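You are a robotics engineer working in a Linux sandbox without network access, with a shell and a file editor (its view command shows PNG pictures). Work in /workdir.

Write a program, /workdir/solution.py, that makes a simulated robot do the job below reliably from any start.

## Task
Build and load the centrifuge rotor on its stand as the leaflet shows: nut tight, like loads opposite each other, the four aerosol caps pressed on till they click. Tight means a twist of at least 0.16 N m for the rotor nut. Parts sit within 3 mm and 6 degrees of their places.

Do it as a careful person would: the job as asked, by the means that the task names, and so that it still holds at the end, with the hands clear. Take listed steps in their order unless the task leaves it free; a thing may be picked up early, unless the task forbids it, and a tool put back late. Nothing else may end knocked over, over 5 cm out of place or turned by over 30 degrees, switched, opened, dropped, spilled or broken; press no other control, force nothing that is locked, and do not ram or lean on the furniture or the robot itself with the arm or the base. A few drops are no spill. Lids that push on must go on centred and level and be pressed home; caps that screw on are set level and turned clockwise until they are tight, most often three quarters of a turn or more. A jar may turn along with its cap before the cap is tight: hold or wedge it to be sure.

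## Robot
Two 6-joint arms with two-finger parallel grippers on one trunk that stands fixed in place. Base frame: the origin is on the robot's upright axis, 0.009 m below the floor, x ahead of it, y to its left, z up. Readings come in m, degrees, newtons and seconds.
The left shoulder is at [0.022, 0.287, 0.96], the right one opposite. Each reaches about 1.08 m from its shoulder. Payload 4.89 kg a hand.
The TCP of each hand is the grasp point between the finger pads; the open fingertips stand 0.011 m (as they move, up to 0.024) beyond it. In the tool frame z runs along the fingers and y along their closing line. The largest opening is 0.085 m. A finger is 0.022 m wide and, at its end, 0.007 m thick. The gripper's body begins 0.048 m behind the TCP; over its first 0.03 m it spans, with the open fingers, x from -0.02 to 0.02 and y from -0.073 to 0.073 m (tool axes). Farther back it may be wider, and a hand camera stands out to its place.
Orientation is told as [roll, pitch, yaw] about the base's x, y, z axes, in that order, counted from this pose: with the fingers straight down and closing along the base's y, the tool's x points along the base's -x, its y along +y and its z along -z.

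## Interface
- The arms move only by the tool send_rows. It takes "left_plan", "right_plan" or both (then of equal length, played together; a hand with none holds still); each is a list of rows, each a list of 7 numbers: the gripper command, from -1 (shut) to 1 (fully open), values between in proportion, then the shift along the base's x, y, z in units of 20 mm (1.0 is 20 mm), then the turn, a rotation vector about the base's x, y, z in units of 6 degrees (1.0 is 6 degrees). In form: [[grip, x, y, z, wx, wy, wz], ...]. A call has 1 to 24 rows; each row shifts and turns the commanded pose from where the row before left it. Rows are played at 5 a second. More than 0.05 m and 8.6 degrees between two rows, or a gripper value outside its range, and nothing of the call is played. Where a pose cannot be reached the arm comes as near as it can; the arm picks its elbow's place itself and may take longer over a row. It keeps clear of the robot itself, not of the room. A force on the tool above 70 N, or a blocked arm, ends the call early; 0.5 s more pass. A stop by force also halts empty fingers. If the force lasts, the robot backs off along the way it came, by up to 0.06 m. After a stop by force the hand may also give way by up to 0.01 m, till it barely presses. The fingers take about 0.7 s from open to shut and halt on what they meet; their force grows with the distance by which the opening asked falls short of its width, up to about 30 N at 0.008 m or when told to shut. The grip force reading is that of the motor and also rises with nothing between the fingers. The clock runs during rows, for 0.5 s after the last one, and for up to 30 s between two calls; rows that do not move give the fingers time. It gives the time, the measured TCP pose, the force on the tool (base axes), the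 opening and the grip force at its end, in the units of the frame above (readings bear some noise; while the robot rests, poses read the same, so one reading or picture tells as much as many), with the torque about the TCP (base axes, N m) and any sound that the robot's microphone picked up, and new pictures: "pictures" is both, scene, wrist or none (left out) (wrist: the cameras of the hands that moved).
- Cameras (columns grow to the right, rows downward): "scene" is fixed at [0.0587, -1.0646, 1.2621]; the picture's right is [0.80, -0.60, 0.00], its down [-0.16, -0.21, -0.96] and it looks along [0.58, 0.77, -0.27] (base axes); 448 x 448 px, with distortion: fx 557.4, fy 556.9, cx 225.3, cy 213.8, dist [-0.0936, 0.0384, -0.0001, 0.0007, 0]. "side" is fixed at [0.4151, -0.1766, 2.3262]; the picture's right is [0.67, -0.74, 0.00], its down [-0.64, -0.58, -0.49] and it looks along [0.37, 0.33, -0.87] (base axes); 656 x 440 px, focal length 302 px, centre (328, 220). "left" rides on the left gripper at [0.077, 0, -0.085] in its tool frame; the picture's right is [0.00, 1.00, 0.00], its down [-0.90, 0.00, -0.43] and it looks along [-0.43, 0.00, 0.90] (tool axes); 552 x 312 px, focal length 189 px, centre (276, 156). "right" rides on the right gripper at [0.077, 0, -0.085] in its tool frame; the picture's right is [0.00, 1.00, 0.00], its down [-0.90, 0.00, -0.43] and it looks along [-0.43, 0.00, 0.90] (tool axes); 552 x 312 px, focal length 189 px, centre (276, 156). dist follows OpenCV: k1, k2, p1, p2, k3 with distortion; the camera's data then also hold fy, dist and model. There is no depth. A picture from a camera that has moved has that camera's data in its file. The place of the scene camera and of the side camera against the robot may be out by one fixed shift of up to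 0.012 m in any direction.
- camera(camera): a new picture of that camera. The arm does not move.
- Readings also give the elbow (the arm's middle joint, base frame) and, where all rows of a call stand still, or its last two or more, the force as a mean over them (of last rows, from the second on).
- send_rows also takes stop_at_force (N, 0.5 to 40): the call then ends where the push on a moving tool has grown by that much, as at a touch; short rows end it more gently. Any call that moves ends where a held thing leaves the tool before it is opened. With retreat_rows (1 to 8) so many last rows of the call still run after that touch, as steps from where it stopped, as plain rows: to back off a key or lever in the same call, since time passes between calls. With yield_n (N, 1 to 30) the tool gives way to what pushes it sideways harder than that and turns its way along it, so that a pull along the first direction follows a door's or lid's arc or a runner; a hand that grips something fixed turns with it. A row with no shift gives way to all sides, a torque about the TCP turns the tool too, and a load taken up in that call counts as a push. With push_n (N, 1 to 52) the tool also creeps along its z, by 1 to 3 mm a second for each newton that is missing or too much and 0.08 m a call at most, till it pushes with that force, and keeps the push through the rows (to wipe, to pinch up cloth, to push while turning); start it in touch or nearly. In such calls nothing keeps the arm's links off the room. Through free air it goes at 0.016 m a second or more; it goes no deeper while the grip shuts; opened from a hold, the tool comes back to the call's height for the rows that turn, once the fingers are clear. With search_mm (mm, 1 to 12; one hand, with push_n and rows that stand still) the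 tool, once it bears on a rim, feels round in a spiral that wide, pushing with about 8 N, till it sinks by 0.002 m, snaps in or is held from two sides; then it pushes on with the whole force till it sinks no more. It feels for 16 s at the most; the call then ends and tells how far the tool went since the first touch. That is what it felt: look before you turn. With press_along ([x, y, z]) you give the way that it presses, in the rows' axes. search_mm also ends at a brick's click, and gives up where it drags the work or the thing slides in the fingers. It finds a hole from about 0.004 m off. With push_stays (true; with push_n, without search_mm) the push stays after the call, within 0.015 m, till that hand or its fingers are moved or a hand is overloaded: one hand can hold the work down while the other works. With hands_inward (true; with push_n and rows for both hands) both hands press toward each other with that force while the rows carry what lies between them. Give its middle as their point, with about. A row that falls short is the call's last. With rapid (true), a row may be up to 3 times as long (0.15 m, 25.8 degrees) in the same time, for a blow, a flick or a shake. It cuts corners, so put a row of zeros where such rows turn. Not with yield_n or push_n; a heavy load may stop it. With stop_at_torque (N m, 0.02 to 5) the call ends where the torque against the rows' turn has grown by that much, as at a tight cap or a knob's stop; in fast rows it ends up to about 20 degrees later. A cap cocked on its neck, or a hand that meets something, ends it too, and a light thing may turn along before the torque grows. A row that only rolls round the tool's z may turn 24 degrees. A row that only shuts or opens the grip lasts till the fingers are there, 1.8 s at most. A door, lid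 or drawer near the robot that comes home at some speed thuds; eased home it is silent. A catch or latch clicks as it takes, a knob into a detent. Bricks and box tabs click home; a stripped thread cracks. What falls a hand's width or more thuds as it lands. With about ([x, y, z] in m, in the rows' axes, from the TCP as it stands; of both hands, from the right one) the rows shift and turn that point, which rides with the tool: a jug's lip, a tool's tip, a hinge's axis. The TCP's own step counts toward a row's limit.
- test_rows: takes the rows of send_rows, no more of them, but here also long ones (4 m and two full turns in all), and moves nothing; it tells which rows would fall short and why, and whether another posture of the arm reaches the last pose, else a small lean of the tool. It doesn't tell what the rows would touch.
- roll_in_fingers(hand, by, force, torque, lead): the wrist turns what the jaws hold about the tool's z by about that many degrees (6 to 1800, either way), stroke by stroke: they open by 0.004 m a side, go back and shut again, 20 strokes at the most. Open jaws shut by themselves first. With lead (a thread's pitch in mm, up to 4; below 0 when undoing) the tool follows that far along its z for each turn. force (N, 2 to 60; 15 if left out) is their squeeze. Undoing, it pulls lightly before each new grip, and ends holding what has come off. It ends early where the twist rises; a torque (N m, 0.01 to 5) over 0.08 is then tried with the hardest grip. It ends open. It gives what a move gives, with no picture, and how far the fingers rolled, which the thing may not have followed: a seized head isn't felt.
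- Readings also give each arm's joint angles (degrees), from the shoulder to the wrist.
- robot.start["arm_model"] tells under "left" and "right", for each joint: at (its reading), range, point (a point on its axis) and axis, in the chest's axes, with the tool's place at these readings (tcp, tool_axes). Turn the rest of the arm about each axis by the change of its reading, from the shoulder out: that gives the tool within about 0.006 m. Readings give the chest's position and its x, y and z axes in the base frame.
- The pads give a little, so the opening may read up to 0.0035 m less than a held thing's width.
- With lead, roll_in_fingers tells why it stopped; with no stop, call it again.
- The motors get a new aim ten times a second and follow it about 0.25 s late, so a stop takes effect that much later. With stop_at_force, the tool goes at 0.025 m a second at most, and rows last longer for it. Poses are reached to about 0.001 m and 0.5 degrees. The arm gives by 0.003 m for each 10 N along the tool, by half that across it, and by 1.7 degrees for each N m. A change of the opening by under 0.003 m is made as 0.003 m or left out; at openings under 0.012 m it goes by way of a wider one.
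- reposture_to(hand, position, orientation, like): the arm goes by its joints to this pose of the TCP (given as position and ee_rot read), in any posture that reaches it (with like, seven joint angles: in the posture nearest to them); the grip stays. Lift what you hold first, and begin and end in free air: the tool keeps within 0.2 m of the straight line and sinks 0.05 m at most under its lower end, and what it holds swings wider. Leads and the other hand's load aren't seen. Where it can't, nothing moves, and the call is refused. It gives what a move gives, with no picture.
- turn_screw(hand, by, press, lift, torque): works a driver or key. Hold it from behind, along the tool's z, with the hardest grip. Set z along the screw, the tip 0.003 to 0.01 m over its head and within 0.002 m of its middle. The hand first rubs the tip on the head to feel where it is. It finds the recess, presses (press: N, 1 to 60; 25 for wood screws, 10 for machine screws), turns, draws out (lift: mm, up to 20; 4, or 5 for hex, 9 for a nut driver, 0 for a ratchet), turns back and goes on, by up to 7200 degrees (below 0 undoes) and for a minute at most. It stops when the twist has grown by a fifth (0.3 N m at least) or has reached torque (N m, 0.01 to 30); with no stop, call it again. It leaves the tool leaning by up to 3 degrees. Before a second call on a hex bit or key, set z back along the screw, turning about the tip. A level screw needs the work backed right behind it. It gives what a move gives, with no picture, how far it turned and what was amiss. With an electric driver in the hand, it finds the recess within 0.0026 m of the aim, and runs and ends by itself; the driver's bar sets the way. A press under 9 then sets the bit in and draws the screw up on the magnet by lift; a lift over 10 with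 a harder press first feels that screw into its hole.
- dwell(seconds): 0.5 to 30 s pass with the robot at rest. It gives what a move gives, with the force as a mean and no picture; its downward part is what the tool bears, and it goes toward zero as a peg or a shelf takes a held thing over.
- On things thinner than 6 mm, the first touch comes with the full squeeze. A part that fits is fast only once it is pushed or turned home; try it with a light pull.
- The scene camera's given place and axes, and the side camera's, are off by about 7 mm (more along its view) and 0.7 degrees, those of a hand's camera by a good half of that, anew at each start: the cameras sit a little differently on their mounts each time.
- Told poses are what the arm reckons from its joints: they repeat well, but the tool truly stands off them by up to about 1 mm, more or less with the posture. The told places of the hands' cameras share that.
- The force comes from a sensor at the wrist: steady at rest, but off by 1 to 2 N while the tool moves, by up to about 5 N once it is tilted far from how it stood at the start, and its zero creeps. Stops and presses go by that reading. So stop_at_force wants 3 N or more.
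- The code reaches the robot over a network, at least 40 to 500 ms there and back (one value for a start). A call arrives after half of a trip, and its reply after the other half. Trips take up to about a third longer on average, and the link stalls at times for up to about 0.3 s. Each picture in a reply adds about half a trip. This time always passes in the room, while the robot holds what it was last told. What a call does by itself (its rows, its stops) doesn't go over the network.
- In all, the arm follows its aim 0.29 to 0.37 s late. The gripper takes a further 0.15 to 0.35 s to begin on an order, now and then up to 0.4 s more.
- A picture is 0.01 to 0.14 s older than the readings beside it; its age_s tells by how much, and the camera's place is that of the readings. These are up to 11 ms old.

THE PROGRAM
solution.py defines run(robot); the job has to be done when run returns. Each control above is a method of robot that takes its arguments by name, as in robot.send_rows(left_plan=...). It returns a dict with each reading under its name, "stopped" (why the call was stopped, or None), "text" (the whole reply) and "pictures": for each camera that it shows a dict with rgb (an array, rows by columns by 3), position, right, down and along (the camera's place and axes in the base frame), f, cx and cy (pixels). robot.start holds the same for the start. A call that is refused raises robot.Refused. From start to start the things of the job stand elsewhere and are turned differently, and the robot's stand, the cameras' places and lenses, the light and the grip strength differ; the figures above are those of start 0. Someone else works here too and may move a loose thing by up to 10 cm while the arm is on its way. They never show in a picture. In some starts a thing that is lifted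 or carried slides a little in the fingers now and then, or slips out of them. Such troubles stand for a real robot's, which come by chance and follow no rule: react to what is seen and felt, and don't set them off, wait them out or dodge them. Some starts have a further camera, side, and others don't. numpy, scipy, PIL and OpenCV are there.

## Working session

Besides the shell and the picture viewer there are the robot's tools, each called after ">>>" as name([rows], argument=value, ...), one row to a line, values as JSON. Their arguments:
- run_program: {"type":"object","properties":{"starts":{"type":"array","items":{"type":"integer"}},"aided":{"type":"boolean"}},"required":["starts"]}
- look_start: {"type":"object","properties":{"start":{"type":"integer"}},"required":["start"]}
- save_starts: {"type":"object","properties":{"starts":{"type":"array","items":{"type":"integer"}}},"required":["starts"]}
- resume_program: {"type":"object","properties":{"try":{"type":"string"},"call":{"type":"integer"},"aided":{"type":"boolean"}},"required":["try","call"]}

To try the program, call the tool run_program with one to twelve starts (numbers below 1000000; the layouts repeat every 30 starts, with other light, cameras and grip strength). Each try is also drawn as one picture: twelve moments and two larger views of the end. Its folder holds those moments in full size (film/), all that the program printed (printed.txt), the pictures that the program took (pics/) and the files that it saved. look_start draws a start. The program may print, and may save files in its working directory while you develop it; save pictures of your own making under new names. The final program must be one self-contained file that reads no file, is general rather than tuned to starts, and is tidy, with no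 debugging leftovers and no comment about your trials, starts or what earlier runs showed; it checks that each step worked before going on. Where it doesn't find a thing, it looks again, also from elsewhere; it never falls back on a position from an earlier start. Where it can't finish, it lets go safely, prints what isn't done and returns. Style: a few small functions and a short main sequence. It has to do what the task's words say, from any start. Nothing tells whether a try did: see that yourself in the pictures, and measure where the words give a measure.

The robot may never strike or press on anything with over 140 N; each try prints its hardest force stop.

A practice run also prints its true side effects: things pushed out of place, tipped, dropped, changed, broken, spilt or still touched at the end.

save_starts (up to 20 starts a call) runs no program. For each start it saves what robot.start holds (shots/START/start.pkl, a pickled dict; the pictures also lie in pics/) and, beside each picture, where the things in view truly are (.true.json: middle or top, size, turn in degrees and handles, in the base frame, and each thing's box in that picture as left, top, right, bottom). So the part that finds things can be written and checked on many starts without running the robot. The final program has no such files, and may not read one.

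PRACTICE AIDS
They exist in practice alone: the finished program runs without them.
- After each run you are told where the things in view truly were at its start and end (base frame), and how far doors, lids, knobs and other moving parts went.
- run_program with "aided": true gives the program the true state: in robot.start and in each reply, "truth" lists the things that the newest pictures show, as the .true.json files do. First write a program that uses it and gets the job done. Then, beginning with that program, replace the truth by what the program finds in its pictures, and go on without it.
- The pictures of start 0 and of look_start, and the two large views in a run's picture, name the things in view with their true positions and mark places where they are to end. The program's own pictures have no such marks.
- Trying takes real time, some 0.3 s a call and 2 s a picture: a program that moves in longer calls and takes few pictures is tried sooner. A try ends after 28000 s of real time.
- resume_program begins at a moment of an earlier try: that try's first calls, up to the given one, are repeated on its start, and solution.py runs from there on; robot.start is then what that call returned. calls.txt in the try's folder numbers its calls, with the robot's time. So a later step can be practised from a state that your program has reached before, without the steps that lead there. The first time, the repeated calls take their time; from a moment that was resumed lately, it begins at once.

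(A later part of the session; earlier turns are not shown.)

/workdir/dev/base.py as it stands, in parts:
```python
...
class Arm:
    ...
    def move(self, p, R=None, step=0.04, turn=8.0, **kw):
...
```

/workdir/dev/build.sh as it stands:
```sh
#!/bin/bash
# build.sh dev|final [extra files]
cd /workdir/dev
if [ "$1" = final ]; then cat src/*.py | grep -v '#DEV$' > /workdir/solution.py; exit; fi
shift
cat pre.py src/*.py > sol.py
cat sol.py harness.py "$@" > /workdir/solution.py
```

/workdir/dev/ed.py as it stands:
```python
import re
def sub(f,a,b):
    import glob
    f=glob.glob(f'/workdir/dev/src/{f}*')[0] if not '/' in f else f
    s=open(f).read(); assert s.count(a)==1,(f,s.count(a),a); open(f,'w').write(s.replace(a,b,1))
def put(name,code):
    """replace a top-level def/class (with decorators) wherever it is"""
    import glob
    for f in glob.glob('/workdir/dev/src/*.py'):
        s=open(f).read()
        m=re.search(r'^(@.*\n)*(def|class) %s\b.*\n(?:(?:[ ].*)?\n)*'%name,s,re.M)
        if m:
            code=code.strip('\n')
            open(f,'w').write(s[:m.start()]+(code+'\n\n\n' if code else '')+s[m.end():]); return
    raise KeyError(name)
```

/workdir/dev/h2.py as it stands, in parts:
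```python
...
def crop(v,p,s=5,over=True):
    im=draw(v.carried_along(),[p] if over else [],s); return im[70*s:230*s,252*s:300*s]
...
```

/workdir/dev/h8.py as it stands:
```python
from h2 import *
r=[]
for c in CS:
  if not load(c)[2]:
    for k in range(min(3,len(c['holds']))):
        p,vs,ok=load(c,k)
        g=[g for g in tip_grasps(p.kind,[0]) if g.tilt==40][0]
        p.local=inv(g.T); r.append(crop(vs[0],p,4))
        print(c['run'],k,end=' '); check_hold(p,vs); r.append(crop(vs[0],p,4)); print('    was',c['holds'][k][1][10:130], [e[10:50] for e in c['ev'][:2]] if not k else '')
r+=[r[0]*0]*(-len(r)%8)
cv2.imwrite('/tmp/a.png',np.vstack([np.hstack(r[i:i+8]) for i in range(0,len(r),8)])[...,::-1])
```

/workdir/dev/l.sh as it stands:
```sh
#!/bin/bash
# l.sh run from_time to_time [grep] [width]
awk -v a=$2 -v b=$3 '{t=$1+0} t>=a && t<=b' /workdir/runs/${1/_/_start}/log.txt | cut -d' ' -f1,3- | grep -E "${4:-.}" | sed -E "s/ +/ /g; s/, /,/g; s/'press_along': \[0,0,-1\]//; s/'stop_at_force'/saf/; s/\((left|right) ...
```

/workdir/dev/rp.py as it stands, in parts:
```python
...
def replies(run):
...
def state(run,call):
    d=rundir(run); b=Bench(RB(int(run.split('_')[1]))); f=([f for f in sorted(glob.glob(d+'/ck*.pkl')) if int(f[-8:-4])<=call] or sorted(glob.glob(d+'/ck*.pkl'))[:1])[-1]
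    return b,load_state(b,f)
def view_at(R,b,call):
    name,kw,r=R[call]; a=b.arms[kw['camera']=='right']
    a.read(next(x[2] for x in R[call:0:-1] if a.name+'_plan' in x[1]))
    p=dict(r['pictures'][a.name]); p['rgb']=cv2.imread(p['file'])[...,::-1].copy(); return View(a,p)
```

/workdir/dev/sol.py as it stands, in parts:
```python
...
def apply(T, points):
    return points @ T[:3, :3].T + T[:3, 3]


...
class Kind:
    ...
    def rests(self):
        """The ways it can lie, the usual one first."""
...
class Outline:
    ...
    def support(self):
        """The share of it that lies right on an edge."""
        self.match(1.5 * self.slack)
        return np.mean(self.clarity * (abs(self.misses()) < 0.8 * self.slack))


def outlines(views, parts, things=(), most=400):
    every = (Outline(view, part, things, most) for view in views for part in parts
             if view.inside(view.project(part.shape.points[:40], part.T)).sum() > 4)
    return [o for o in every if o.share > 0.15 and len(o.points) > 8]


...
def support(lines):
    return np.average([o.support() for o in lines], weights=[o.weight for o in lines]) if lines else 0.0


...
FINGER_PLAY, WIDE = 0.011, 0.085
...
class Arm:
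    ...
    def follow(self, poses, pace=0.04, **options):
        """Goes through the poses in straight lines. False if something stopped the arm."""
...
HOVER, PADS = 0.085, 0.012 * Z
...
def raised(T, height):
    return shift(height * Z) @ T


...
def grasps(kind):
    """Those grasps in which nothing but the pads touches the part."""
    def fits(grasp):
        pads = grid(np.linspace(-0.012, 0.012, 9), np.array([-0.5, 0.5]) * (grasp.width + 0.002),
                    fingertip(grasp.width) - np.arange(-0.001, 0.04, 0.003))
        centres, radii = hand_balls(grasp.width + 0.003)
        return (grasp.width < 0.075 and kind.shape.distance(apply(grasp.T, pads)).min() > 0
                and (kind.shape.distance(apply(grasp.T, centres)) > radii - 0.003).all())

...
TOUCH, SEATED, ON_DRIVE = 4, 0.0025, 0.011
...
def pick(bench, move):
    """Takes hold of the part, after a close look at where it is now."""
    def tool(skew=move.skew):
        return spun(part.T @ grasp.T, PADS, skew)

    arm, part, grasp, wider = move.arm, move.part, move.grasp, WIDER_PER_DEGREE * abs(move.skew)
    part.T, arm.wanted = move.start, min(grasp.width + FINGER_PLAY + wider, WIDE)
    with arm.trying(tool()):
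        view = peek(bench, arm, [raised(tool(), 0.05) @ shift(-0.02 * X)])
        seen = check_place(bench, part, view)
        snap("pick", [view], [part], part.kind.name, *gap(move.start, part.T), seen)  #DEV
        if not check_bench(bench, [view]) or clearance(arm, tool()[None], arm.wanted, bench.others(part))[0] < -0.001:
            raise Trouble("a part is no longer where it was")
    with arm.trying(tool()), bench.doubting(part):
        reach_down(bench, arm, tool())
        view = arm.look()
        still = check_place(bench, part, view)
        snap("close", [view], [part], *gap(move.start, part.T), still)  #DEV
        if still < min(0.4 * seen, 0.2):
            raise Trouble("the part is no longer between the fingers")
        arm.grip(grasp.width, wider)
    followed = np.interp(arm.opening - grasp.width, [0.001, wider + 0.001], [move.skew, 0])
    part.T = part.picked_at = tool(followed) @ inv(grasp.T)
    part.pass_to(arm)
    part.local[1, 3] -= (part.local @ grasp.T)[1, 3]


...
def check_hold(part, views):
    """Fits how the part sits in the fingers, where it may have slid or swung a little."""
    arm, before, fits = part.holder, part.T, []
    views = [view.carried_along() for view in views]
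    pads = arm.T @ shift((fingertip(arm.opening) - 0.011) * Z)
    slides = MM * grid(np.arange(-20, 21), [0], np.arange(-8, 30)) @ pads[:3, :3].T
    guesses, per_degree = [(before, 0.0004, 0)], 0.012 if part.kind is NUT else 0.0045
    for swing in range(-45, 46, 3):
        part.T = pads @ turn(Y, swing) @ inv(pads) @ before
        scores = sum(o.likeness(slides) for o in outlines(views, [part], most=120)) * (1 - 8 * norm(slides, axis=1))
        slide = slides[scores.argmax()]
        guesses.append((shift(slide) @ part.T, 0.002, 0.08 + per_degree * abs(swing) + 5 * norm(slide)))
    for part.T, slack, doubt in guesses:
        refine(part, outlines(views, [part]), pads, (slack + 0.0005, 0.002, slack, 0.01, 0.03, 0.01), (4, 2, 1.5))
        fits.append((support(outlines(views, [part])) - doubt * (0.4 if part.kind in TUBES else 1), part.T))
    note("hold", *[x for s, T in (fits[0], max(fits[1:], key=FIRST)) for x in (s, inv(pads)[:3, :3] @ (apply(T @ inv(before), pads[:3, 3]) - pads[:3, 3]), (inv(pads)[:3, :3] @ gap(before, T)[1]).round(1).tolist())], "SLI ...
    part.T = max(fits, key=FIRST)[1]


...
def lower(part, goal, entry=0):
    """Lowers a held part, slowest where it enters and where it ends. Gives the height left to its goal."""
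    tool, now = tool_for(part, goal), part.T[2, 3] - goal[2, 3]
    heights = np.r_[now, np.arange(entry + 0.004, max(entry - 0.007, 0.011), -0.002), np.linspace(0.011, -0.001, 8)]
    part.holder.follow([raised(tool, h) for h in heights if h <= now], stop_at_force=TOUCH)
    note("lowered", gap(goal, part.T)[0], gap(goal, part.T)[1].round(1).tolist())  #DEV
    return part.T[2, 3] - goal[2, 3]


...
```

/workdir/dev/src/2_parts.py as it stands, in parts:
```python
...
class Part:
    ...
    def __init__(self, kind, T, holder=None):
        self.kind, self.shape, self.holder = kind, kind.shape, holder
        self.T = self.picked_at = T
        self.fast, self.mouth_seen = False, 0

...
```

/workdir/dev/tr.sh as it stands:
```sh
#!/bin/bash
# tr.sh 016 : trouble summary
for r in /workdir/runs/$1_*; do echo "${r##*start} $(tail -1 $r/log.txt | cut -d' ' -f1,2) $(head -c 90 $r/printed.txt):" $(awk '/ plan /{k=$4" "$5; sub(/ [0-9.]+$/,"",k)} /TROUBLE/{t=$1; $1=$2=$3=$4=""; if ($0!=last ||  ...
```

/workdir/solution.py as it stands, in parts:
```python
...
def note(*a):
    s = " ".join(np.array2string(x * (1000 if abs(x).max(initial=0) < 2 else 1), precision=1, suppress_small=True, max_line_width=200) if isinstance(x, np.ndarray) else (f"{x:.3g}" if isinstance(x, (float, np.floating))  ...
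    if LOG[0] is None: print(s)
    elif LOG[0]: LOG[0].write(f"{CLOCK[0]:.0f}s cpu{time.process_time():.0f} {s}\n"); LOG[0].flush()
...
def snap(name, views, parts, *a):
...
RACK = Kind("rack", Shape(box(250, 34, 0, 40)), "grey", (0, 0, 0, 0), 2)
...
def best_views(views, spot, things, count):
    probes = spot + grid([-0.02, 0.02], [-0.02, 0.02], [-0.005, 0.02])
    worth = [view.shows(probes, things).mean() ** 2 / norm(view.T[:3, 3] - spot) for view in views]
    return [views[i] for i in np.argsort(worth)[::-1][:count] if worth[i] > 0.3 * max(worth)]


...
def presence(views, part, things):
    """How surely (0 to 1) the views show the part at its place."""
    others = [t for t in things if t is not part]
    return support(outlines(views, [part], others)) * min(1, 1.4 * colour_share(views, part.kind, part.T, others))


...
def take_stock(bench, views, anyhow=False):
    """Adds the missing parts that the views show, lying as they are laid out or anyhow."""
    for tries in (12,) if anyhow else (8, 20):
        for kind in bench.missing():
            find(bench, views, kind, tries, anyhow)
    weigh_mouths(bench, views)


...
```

```bash
cd /workdir/dev; python3 - <<'E'
from ed import *
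sub('8_','''        fits.append((support(outlines(views, [part])) - doubt * (0.4 if part.kind in TUBES else 1), part.T))''','''        fits.append((support(outlines(views, [part])) - doubt * (0.4 if part.jolted else 1), part.T))''')
sub('8_','''    part.holder.follow([raised(tool, h) for h in heights if h <= now], stop_at_force=TOUCH)
''','''    part.holder.follow([raised(tool, h) for h in heights if h <= now], stop_at_force=TOUCH)
    part.jolted = part.kind in TUBES  # a light touch at a tube's tip may swing it in the fingers
''')
sub('8_','''    part.T, arm.wanted = move.start, min(grasp.width + FINGER_PLAY + wider, WIDE)''','''    part.T, part.jolted, arm.wanted = move.start, False, min(grasp.width + FINGER_PLAY + wider, WIDE)''')
sub('2_','''        self.fast, self.mouth_seen = False, 0''','''        self.fast, self.jolted, self.mouth_seen = False, False, 0''')
E
./build.sh dev; python3 h8.py | grep -v was | cut -c1-130; ./tr.sh 028 | grep -E "^(135|136|138|139)" | cut -c1-700; cat > h9.py <<'E'
import glob,re,collections,numpy as np
S=collections.defaultdict(list)
for f in sorted(glob.glob('/workdir/runs/02[3-8]_start*/log.txt')):
    cur=None
    for l in open(f):
        m=re.search(r' plan (?!aside)([a-z ]+) [\d.]+ .*True',l)
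        if m: cur=dict(f=f,h=[],e=0,l=[]); S[m[1]].append(cur)
        elif ' plan ' in l: cur=None
        elif cur is not None:
            if ' hold ' in l: cur['h'].append(l)
            if ' eased ' in l: cur['e']+=1
            if ' lowered ' in l: cur['l'].append(l)
for k,cs in S.items():
    cs=[c for c in cs if c['h']]
    H=np.array([[float(x) for x in re.findall(r'-?\d+\.?\d*(?:e-?\d+)?',c['h'][0].split('hold')[1])[:7]] for c in cs])
    print(k,len(cs),'eased',sum(c['e']>0 for c in cs),'retry',sum(len(c['h'])>1 for c in cs),'slid',sum('SLID' in c['h'][0] for c in cs),np.median(H,0).round(2),H.std(0).round(2))
E
python3 h9.py
```

```text
023_95 0 hold 0.606 [0.3 0.2 0.1] [0.1, -0.0, -0.1] 0.515 [-0.2  0.2  0.7] [0.2, 0.1, -0.1] 
023_95 1 hold 0.576 [ 0.   0.3 -0. ] [0.2, 0.6, -0.1] 0.561 [-3.4  0.4  1.4] [0.2, 5.8, -0.2] 
023_95 2 hold 0.615 [-0.5  0.3 -0.1] [0.1, -0.6, -0.1] 0.535 [-2.1  0.3 -0.8] [0.1, 0.3, -0.1] 
023_95 0 hold 0.535 [0.3 1.2 0.1] [-0.2, 1.1, 0.1] 0.505 [0.8 1.3 1.1] [-0.4, -2.6, 0.3] 
024_98 0 hold 0.711 [ 1.  -0.3  0.2] [-0.3, 0.5, 0.3] 0.675 [ 1.6 -0.3  1.3] [-0.3, -3.0, 0.3] 
027_126 0 hold 0.687 [ 0.4 -0.   0.1] [-0.2, -1.2, 0.1] 0.603 [0.3 0.  0.4] [-0.2, -1.2, 0.1] 
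028_139 0 hold 0.648 [ 0.2 -0.4  0. ] [-0.2, -1.3, 0.2] 0.563 [ 0.8 -0.4 -0.3] [-0.2, -2.1, 0.2] 
135 1140s cpu61 Done.: 134s [nut] moved;
136 1109s cpu63 Done.: 404s [bucket] the bucket has slid too far in the fingers; 864s [cap] the cap doesn't go in;
138 1105s cpu80 Done.: 98s [cross] SLIP; 573s [red adapter] SLIP;
139 1031s cpu91 Done.: 95s [aside yellow] the yellow adapter didn't stay where it was put; 496s [red adapter] SLIP; 552s [red adapter] SLIP; 703s [yellow tube] SLIP;
cross 50 eased 9 retry 0 slid 3 [ 0.68  0.1  -0.1  -0.25  0.1   0.1   0.  ] [0.05 0.26 0.39 0.14 0.08 0.17 0.06]
nut 50 eased 5 retry 0 slid 0 [ 0.78  0.   -0.1   0.    0.    0.8   0.  ] [0.08 0.32 0.37 0.07 0.04 0.45 0.  ]
bucket 202 eased 15 retry 6 slid 12 [ 0.79  0.   -0.1   0.    0.   -0.05  0.  ] [0.09 0.31 0.36 0.1  0.11 0.4  0.14]
yellow adapter 95 eased 3 retry 0 slid 4 [ 0.95  0.    0.   -0.1   0.    0.3   0.  ] [0.08 0.36 0.38 0.14 0.12 0.37 0.1 ]
red adapter 94 eased 3 retry 0 slid 5 [ 0.93  0.1   0.   -0.1   0.    0.2   0.  ] [0.09 0.29 0.36 0.15 0.11 0.35 0.08]
red tube 93 eased 5 retry 2 slid 0 [ 0.73 -0.1  -0.1   0.    0.   -0.1   0.  ] [0.07 0.3  0.34 0.06 0.23 0.57 0.06]
yellow tube 185 eased 25 retry 1 slid 7 [ 0.77 -0.2  -0.1   0.   -0.1  -1.4   0.  ] [0.08 0.43 0.39 0.08 0.24 0.63 0.07]
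cap 188 eased 98 retry 8 slid 37 [ 0.76  0.1   0.   -0.1   0.    0.1   0.  ] [0.12 0.58 0.37 0.22 0.14 0.67 0.14]
```

```bash
cd /workdir/dev; ./l.sh 028_136 780 900 "" 150 | grep -vE "#[0-9]+ " | cut -c1-150 | head -50; echo; ./l.sh 028_139 70 125 "" 150 | grep -vE "#[0-9]+ " | head -24
```

```text
780s [115] pick cap [-0.2 0.1 -0. ] [ -0. 0. -348.] 0.826
783s [116] close [-0.4 -0.3 0. ] [ 0. 0. -168.] 0.72
794s hold 0.603 [-0.3 -1.1 -0. ] [-0.1,0.8,0.1] 0.592 [-4.3 0.6 3.5] [-0.1,0.7,0.1] 
794s [117] held
794s [118] swing [-0. -0.2 0. ] [-0.0,-0.0,0.2] now -2.07 0.507
794s room 8.05 1.02
800s lowered [-0.2 -0.2 12.9] [0.0,0.2,0.1]
810s eased [0.8 2.7 6.9] [-1.1,0.6,1.5]
813s hold 0.634 [-0.3 -0.3 -0.1] [0.1,0.0,-0.1] 0.576 [-12.1 -0.2 10.1] [0.1,0.3,-0.1] 
813s [119] held
813s [120] swing [-0.8 0.4 0. ] [-0.0,-0.9,0.4] now -2.92 0.502
813s room 7.02 1.05
819s lowered [ 1.4 -0.2 11.3] [-0.2,-0.5,0.0]
837s eased [ 4.5 -2.9 6.8] [0.7,0.1,-0.9]
840s hold 0.649 [0.2 0.1 0.1] [-0.1,-0.2,0.0] 0.508 [-11.9 -0.1 10.7] [-0.0,0.1,0.1] 
840s [121] held
840s [122] swing [ 3.3 -0.6 0. ] [0.0,-0.9,-0.3] now -3.8 0.534
840s room 8.75 0.89
846s lowered [ 0.6 0. 12.1] [-0.2,-0.2,-0.0]
864s eased [ 0.8 -0. 6.7] [-0.3,0.1,-1.0]
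864s !! TROUBLE the cap doesn't go in
864s == checkpoint call 395 recover
865s hold 0.713 [0.2 0. 0.1] [0.0,0.3,-0.0] 0.62 [-12.2 -0.3 10.8] [0.0,0.2,0.0] 
865s plan aside cap 4.13 left (59,0,0) [823. 66.1 164.5] [650. 100. 0.] False
869s hold 0.684 [-0.1 0.4 -0. ] [0.1,-0.1,-0.0] 0.512 [-12.7 0. 11.4] [0.0,2.6,0.0] 
869s [123] down
872s lowered [-0.1 0.9 7.2] [0.2,0.0,0.1]
884s [124] again []
884s == checkpoint call 409 cap
884s plan cap 3.36 left (42,0,0) [649.3 101.5 0. ] [821.7 67.2 80.8] True
887s [125] pick cap [ 0.4 0.5 -0. ] [ 0. 0. -395.] 0.874
890s [126] close [ 0.3 0.4 -0. ] [ 0. 0. 64.8] 0.829
898s hold 0.822 [0.2 0.3 0.2] [0.2,-0.5,0.0] 0.74 [0.1 0.4 0.3] [0.2,-0.5,-0.0] 
898s [127] held
898s [128] swing [ 0.8 -0.2 0. ] [0.0,1.4,-0.7] now -2.39 0.673
898s room 11.8 0.772

72s [1] drive [893.3 124.2 0. ] 0.288
72s == checkpoint call 39 fetch
72s plan aside yellow adapter 11 left (29,50,28) [1124.8 375.7 0. ] [725. 145. 0.] False
77s [2] pick yellow adapter [ 0.5 -0.6 0. ] [ 0. 0. -1032.8] 0.907
80s [3] close [-0.3 -0.5 0. ] [ 0. 0. -1086.9] 0.45
82s plan aside yellow adapter 4.12 left (46,0,0) [1123.3 371.8 0. ] [725. 145. 0.] False
88s hold 0.268 [-1.3 -0.6 -0.2] [-0.1,-0.3,0.1] 0.421 [-11.1 0.7 11.1] [-0.2,-0.7,0.2] SLID
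88s [4] down
92s lowered [ 0.3 -0.1 0.8] [-0.3,0.0,-0.2]
95s [5] doubt yellow adapter 0.239 0.294 [725.2 144.7 41.5] [741.4 162. 41.5]
95s !! TROUBLE the yellow adapter didn't stay where it was put
95s == checkpoint call 51 recover
105s found yellow adapter 0.849 1 [707.8 150.4 41.5] [ 0. 0. 1000.]
105s rivals yellow adapter 0.849 0.847 0.159 0.206 0.476
105s [6] again []
105s == checkpoint call 58 fetch
105s == checkpoint call 58 cross
105s plan cross 3.8 left (35,20,0) [ 882.8 -103.8 0. ] [893.3 124.2 50. ] True
111s [7] pick cross [0.5 0.3 0. ] [ 0. 0. -34.1] 0.638
114s [8] close [0.6 0.5 0. ] [ 0. 0. 82.3] 0.574
122s hold 0.685 [-0.1 0. -0.4] [-0.1,0.4,0.0] 0.647 [ 0.2 -0. -1.4] [-0.0,-0.1,0.0] 
122s [9] held
122s [10] target stand [-0.4 0.1 0. ] [0.0,0.0,-0.0] 0.818
122s room 11 0.328
```

```bash
cd /workdir/runs; python3 -c "
from PIL import Image
ims=[Image.open(f'028_start{s}/snap{i:03d}.jpg').crop((252,0,852,624)) for s,i in ((136,116),(136,117),(136,123),(139,3),(139,4),(139,5))]
o=Image.new('RGB',(1800,1248))
for k,i in enumerate(ims):o.paste(i,(k%3*600,k//3*624))
o.save('/tmp/a.png')"
```

```text
(no output)
```

View /tmp/a.png

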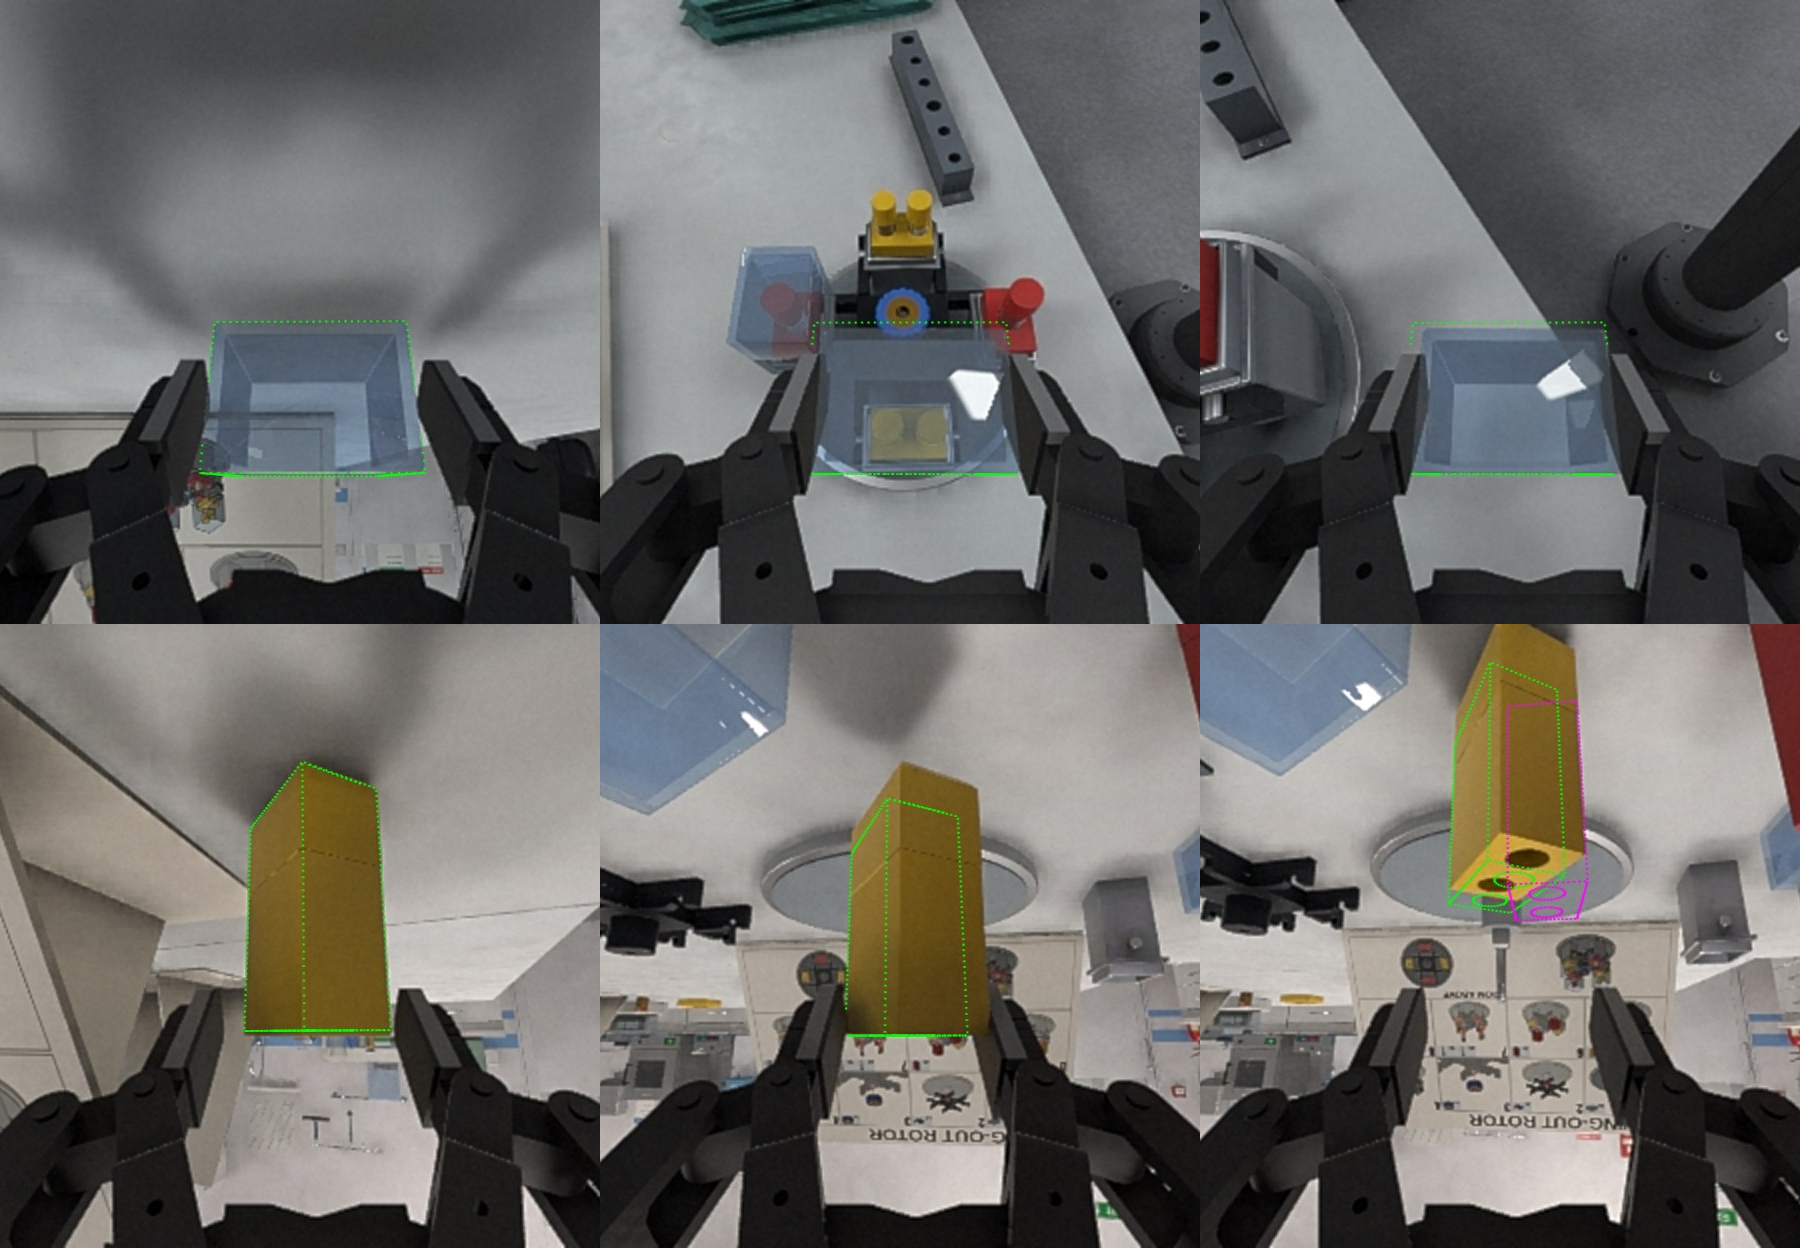

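```bash
cd /workdir/dev; grep -n "^PADS\|PADS =" src/*.py; python3 - <<'E'
from ed import *
sub('8_','''    part.local[1, 3] -= (part.local @ grasp.T)[1, 3]''','''    part.local[1, 3] -= apply(part.local @ grasp.T, PADS)[1]''')
E
./build.sh dev; ls t_*.py; sed -n 1,30p t_real.py; python3 -c "
from sol import *
print([len(grasps(k)) for k in TUBES],[k.rests[1][2,3] for k in TUBES],[k.height for k in TUBES])"; cat src/6_plan.py | sed -n 1,55p
```

```text
src/6_plan.py:3:HOVER, PADS = 0.085, 0.012 * Z
t_drop.py
t_dry.py
t_find.py
t_plan.py
t_real.py
# dry planning from the real surveyed layouts, with jitter and a "mover"
from t_dry import *
from rp import state, os
RUNS={}
for d in sorted(glob.glob('/workdir/runs/0*')):
    run=os.path.basename(d).replace('_start','_')
    if int(run[:3]) in (11,12,16,18,21,23) and run!='023_93': RUNS[int(run.split('_')[1])%30]=run
def real(k,seed,moved):
    ref,_=state(RUNS[k],0); b=Bench(Robot(k)); rng=np.random.default_rng(seed*100+k)
    h=rng.uniform(.73,.75)
    for a in b.arms: a.origin=np.array([0,0,h])
    b.things=[Part(t.kind,shift([*rng.normal(0,.001,2),0])@spun(t.T,t.shape.centre,rng.normal(0,1)*(t.kind is not RACK))) for t in ref.things]
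    b.stand=next(t for t in b.things if t.kind is STAND); b.area=ref.area
    for p in rng.permutation([t for t in b.loose() if t.kind not in TUBES])[:moved]:
        for i in range(100):
            q=Part(p.kind,shift(turn(Z,rng.uniform(0,360))[:3,0]*rng.uniform(.04,.1))@spun(p.T,p.shape.centre,rng.uniform(-30,30)))
            if cv2.pointPolygonTest(b.area,q.middle[:2],True)>-.03 and q.middle[0]<1.1 and min(t.distance(q.edges).min() for t in b.others(p))>.01: p.T=q.T; break
    return b
if __name__=='__main__':
  stub(); seed,moved=int(sys.argv[2]),int(sys.argv[3])
  for k in eval(sys.argv[1]):
    b=real(k,seed,moved); log.clear(); t0=time.process_time()
    seats=list_seats(b)
    for seat in [None]+seats:
        try: install(b,seat) if seat else fetch_early(b,seats)
        except Trouble as e:
            log.append('!!'+str(e)+'@'+'>'.join(f.name for f in traceback.extract_tb(e.__traceback__)[2:-1])); break
    r=b.arms[0].robot; print(k,'cpu%.0f t%.0f'%(time.process_time()-t0,r.t),*[l for l in log if l[0] in '!' or l[0]=='~' and l[1]!='c'],'caps~%d'%sum(l[:2]=='~c' for l in log),flush=True)
[68, 62] [np.float64(0.006898203619094209), np.float64(0.008155214294872128)] [np.float64(0.084), np.float64(0.109)]
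# ---------------------------------------------------------------- planning

HOVER, PADS = 0.085, 0.012 * Z
STRAIGHT, SKEWS, WIDER_PER_DEGREE = (0,), (0, 14, -14, 28, -28), 0.0007
Grasp = namedtuple("Grasp", "T width tilt cost")
Move = namedtuple("Move", "cost arm part grasp start skew goal final")


def raised(T, height):
    return shift(height * Z) @ T


@lru_cache(None)
def hand_balls(opening):
    """Centres (tool frame) and radii of balls that enclose the hand, with a margin."""
    tip, half = fingertip(opening) / MM, opening / 2 / MM
    one_side = [(grid([-11, -4, 4, 11], [half, half + 7.5], tip - np.array([0, 6, 12, 20, 30])), 0.8),
                (grid([-7, 7], [half + 10], tip - np.array([22, 32])), 6),
                (grid([-12, 0, 12], [half + 7, half + 18], [tip - 45]), 10),
                (grid([-12, 12], [half / 2 + 10, half / 2 + 26, half / 2 + 39], [tip / 2 - 52]), 12),
                (grid([-15, 15], np.arange(6, 70, 12), [-53]), 7),
                (grid([-11, 11], [8, 25, 42, 58], [-66, -80]), 12)]
    body = [(grid([0], [0], [-108, -140, -175]), 44), (grid([0], [0], [-215, -262]), 56),
            (grid([82], [0], [-96]), 27), (grid([-42], [0], [-96]), 24)]
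    groups = body + one_side + [(centres * [1, -1, 1], radius) for centres, radius in one_side]
    return np.concatenate([c for c, _ in groups]) * MM, np.concatenate([np.full(len(c), r) for c, r in groups]) * MM


def room_around(centres, radii, things):
    """For rows of balls, how far (up to 3 cm) each row stays from the bench and the things."""
    room = np.minimum(centres[..., 2] - radii, 0.03)
    for thing in things:
        offset = centres - thing.middle
        near = dot(offset, offset) < (thing.shape.radius + radii + 0.03) ** 2
        if near.any():
            distance = thing.distance(centres[near]) - np.broadcast_to(radii, near.shape)[near]
            room[near] = np.minimum(room[near], distance)
    return room.min(1)


def clearance(arm, poses, opening, things, held=None):
    """For each tool pose, how clear arm, hand and load are; -1 where out of reach."""
    q, room = arm.joints(poses), np.full(len(poses), -1.0)
    centres, radii = hand_balls(round(opening, 4))
    if held:
        load = apply(held.local, held.shape.points[:120])
        centres, radii = np.r_[centres, load], np.r_[radii, np.zeros(len(load))]
    reached = np.flatnonzero(arm.reaches(poses))
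    for i in (reached[k:k + 100] for k in range(0, len(reached), 100)):
        wrist = arm.links(q[i])[1]
        room[i] = room_around(np.concatenate([apply_each(poses[i], centres), wrist], 1),
                              np.r_[radii, np.full(wrist.shape[1], 0.06)], things)
    return room
```

```bash
cd /workdir/dev; cat > h10.py <<'E'
from rp import *
from multiprocessing import Pool
def one(run):
    b,seats=state(run,0); R=replies(run)
    cs=[k for k in range(1,len(R)) if R[k][0]=='camera'][:14]; views=[view_at(R,b,c) for c in cs]
    old=[t for t in b.things if t.kind in TUBES]; b.things=[t for t in b.things if t.kind not in (*TUBES,RACK)]; b.area=None
    take_stock(b,views); new=[t for t in b.things if t.kind in TUBES]
    return run,len(new),[round(float(min(norm(t.middle-o.middle) for o in old))*1000,1) for t in new],[round(float(presence(best_views(views,t.middle,b.things,4),t,b.things)),2) for t in new]
with Pool(2) as p:
    for r in p.map(one,[f'028_{k}' for k in range(133,145)]+[f'027_{k}' for k in range(121,133)]+['021_80','021_76']): print(*r)
E
OMP_NUM_THREADS=1 python3 h10.py; ./build.sh final; python3 lint.py; awk 'length>120' ../solution.py | wc -l; grep -c "note(\|snap(\|DEV" ../solution.py; wc -l ../solution.py; cp ../solution.py final_v2.py
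```

```text
028_133 6 [0.1, 0.0, 0.1, 0.2, 0.1, 0.0] [0.64, 0.69, 0.61, 0.64, 0.6, 0.66]
028_134 6 [0.1, 0.2, 0.1, 0.1, 0.0, 0.2] [0.7, 0.7, 0.7, 0.67, 0.76, 0.77]
028_135 6 [0.2, 0.0, 0.2, 0.0, 0.1, 0.4] [0.64, 0.58, 0.6, 0.59, 0.59, 0.57]
028_136 6 [0.1, 0.1, 0.1, 0.1, 0.0, 0.1] [0.71, 0.75, 0.7, 0.65, 0.87, 0.68]
028_137 6 [0.1, 0.0, 0.1, 0.1, 0.0, 0.1] [0.71, 0.68, 0.64, 0.81, 0.66, 0.61]
028_138 6 [0.1, 0.1, 0.0, 0.1, 0.1, 0.1] [0.67, 0.74, 0.77, 0.78, 0.66, 0.63]
028_139 6 [0.1, 0.2, 0.1, 0.2, 0.1, 0.3] [0.74, 0.71, 0.7, 0.72, 0.74, 0.72]
028_140 6 [0.1, 0.2, 0.1, 0.1, 0.3, 0.7] [0.7, 0.74, 0.64, 0.62, 0.79, 0.85]
028_141 6 [0.1, 0.0, 0.2, 0.0, 0.0, 0.1] [0.77, 0.65, 0.71, 0.71, 0.78, 0.7]
028_142 6 [0.2, 0.2, 0.1, 0.1, 0.2, 0.2] [0.73, 0.65, 0.69, 0.68, 0.67, 0.65]
028_143 6 [0.2, 0.4, 0.1, 0.1, 0.1, 0.3] [0.68, 0.76, 0.86, 0.66, 0.73, 0.74]
028_144 6 [0.0, 0.3, 0.1, 0.0, 0.2, 0.5] [0.74, 0.78, 0.64, 0.88, 0.73, 0.7]
027_121 6 [0.1, 0.1, 0.0, 0.0, 0.2, 0.1] [0.72, 0.74, 0.73, 0.68, 0.76, 0.74]
027_122 6 [0.1, 0.2, 0.1, 0.1, 0.2, 0.2] [0.65, 0.66, 0.68, 0.73, 0.64, 0.6]
027_123 6 [0.1, 0.1, 0.1, 0.0, 0.1, 0.2] [0.64, 0.7, 0.69, 0.75, 0.67, 0.68]
027_124 6 [0.1, 0.4, 0.2, 0.1, 0.1, 0.3] [0.74, 0.7, 0.74, 0.67, 0.78, 0.79]
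027_125 6 [0.1, 0.1, 0.1, 0.1, 0.1, 0.1] [0.71, 0.54, 0.66, 0.67, 0.64, 0.65]
027_126 6 [0.1, 0.2, 0.0, 0.1, 0.1, 0.0] [0.76, 0.74, 0.71, 0.72, 0.75, 0.69]
027_127 6 [0.1, 0.4, 0.1, 0.1, 0.2, 0.3] [0.72, 0.6, 0.63, 0.63, 0.64, 0.62]
027_128 6 [0.1, 0.1, 0.0, 0.2, 0.3, 0.2] [0.71, 0.63, 0.78, 0.58, 0.62, 0.63]
027_129 6 [0.0, 0.0, 0.1, 0.1, 0.2, 0.2] [0.68, 0.58, 0.71, 0.74, 0.6, 0.65]
027_130 6 [0.1, 0.1, 0.1, 0.0, 0.1, 0.1] [0.65, 0.73, 0.72, 0.66, 0.81, 0.63]
027_131 6 [0.0, 0.2, 0.1, 0.1, 0.1, 0.1] [0.74, 0.7, 0.69, 0.77, 0.7, 0.65]
027_132 6 [0.3, 0.1, 0.1, 0.1, 0.1, 0.1] [0.71, 0.76, 0.68, 0.74, 0.69, 0.63]
021_80 6 [0.4, 0.5, 0.3, 0.2, 0.3, 0.1] [0.66, 0.65, 0.67, 0.79, 0.85, 0.6]
021_76 6 [0.1, 0.1, 0.0, 0.0, 0.1, 0.1] [0.73, 0.75, 0.7, 0.74, 0.86, 0.66]
undefined set() 1842
0
0
1842 ../solution.py
```

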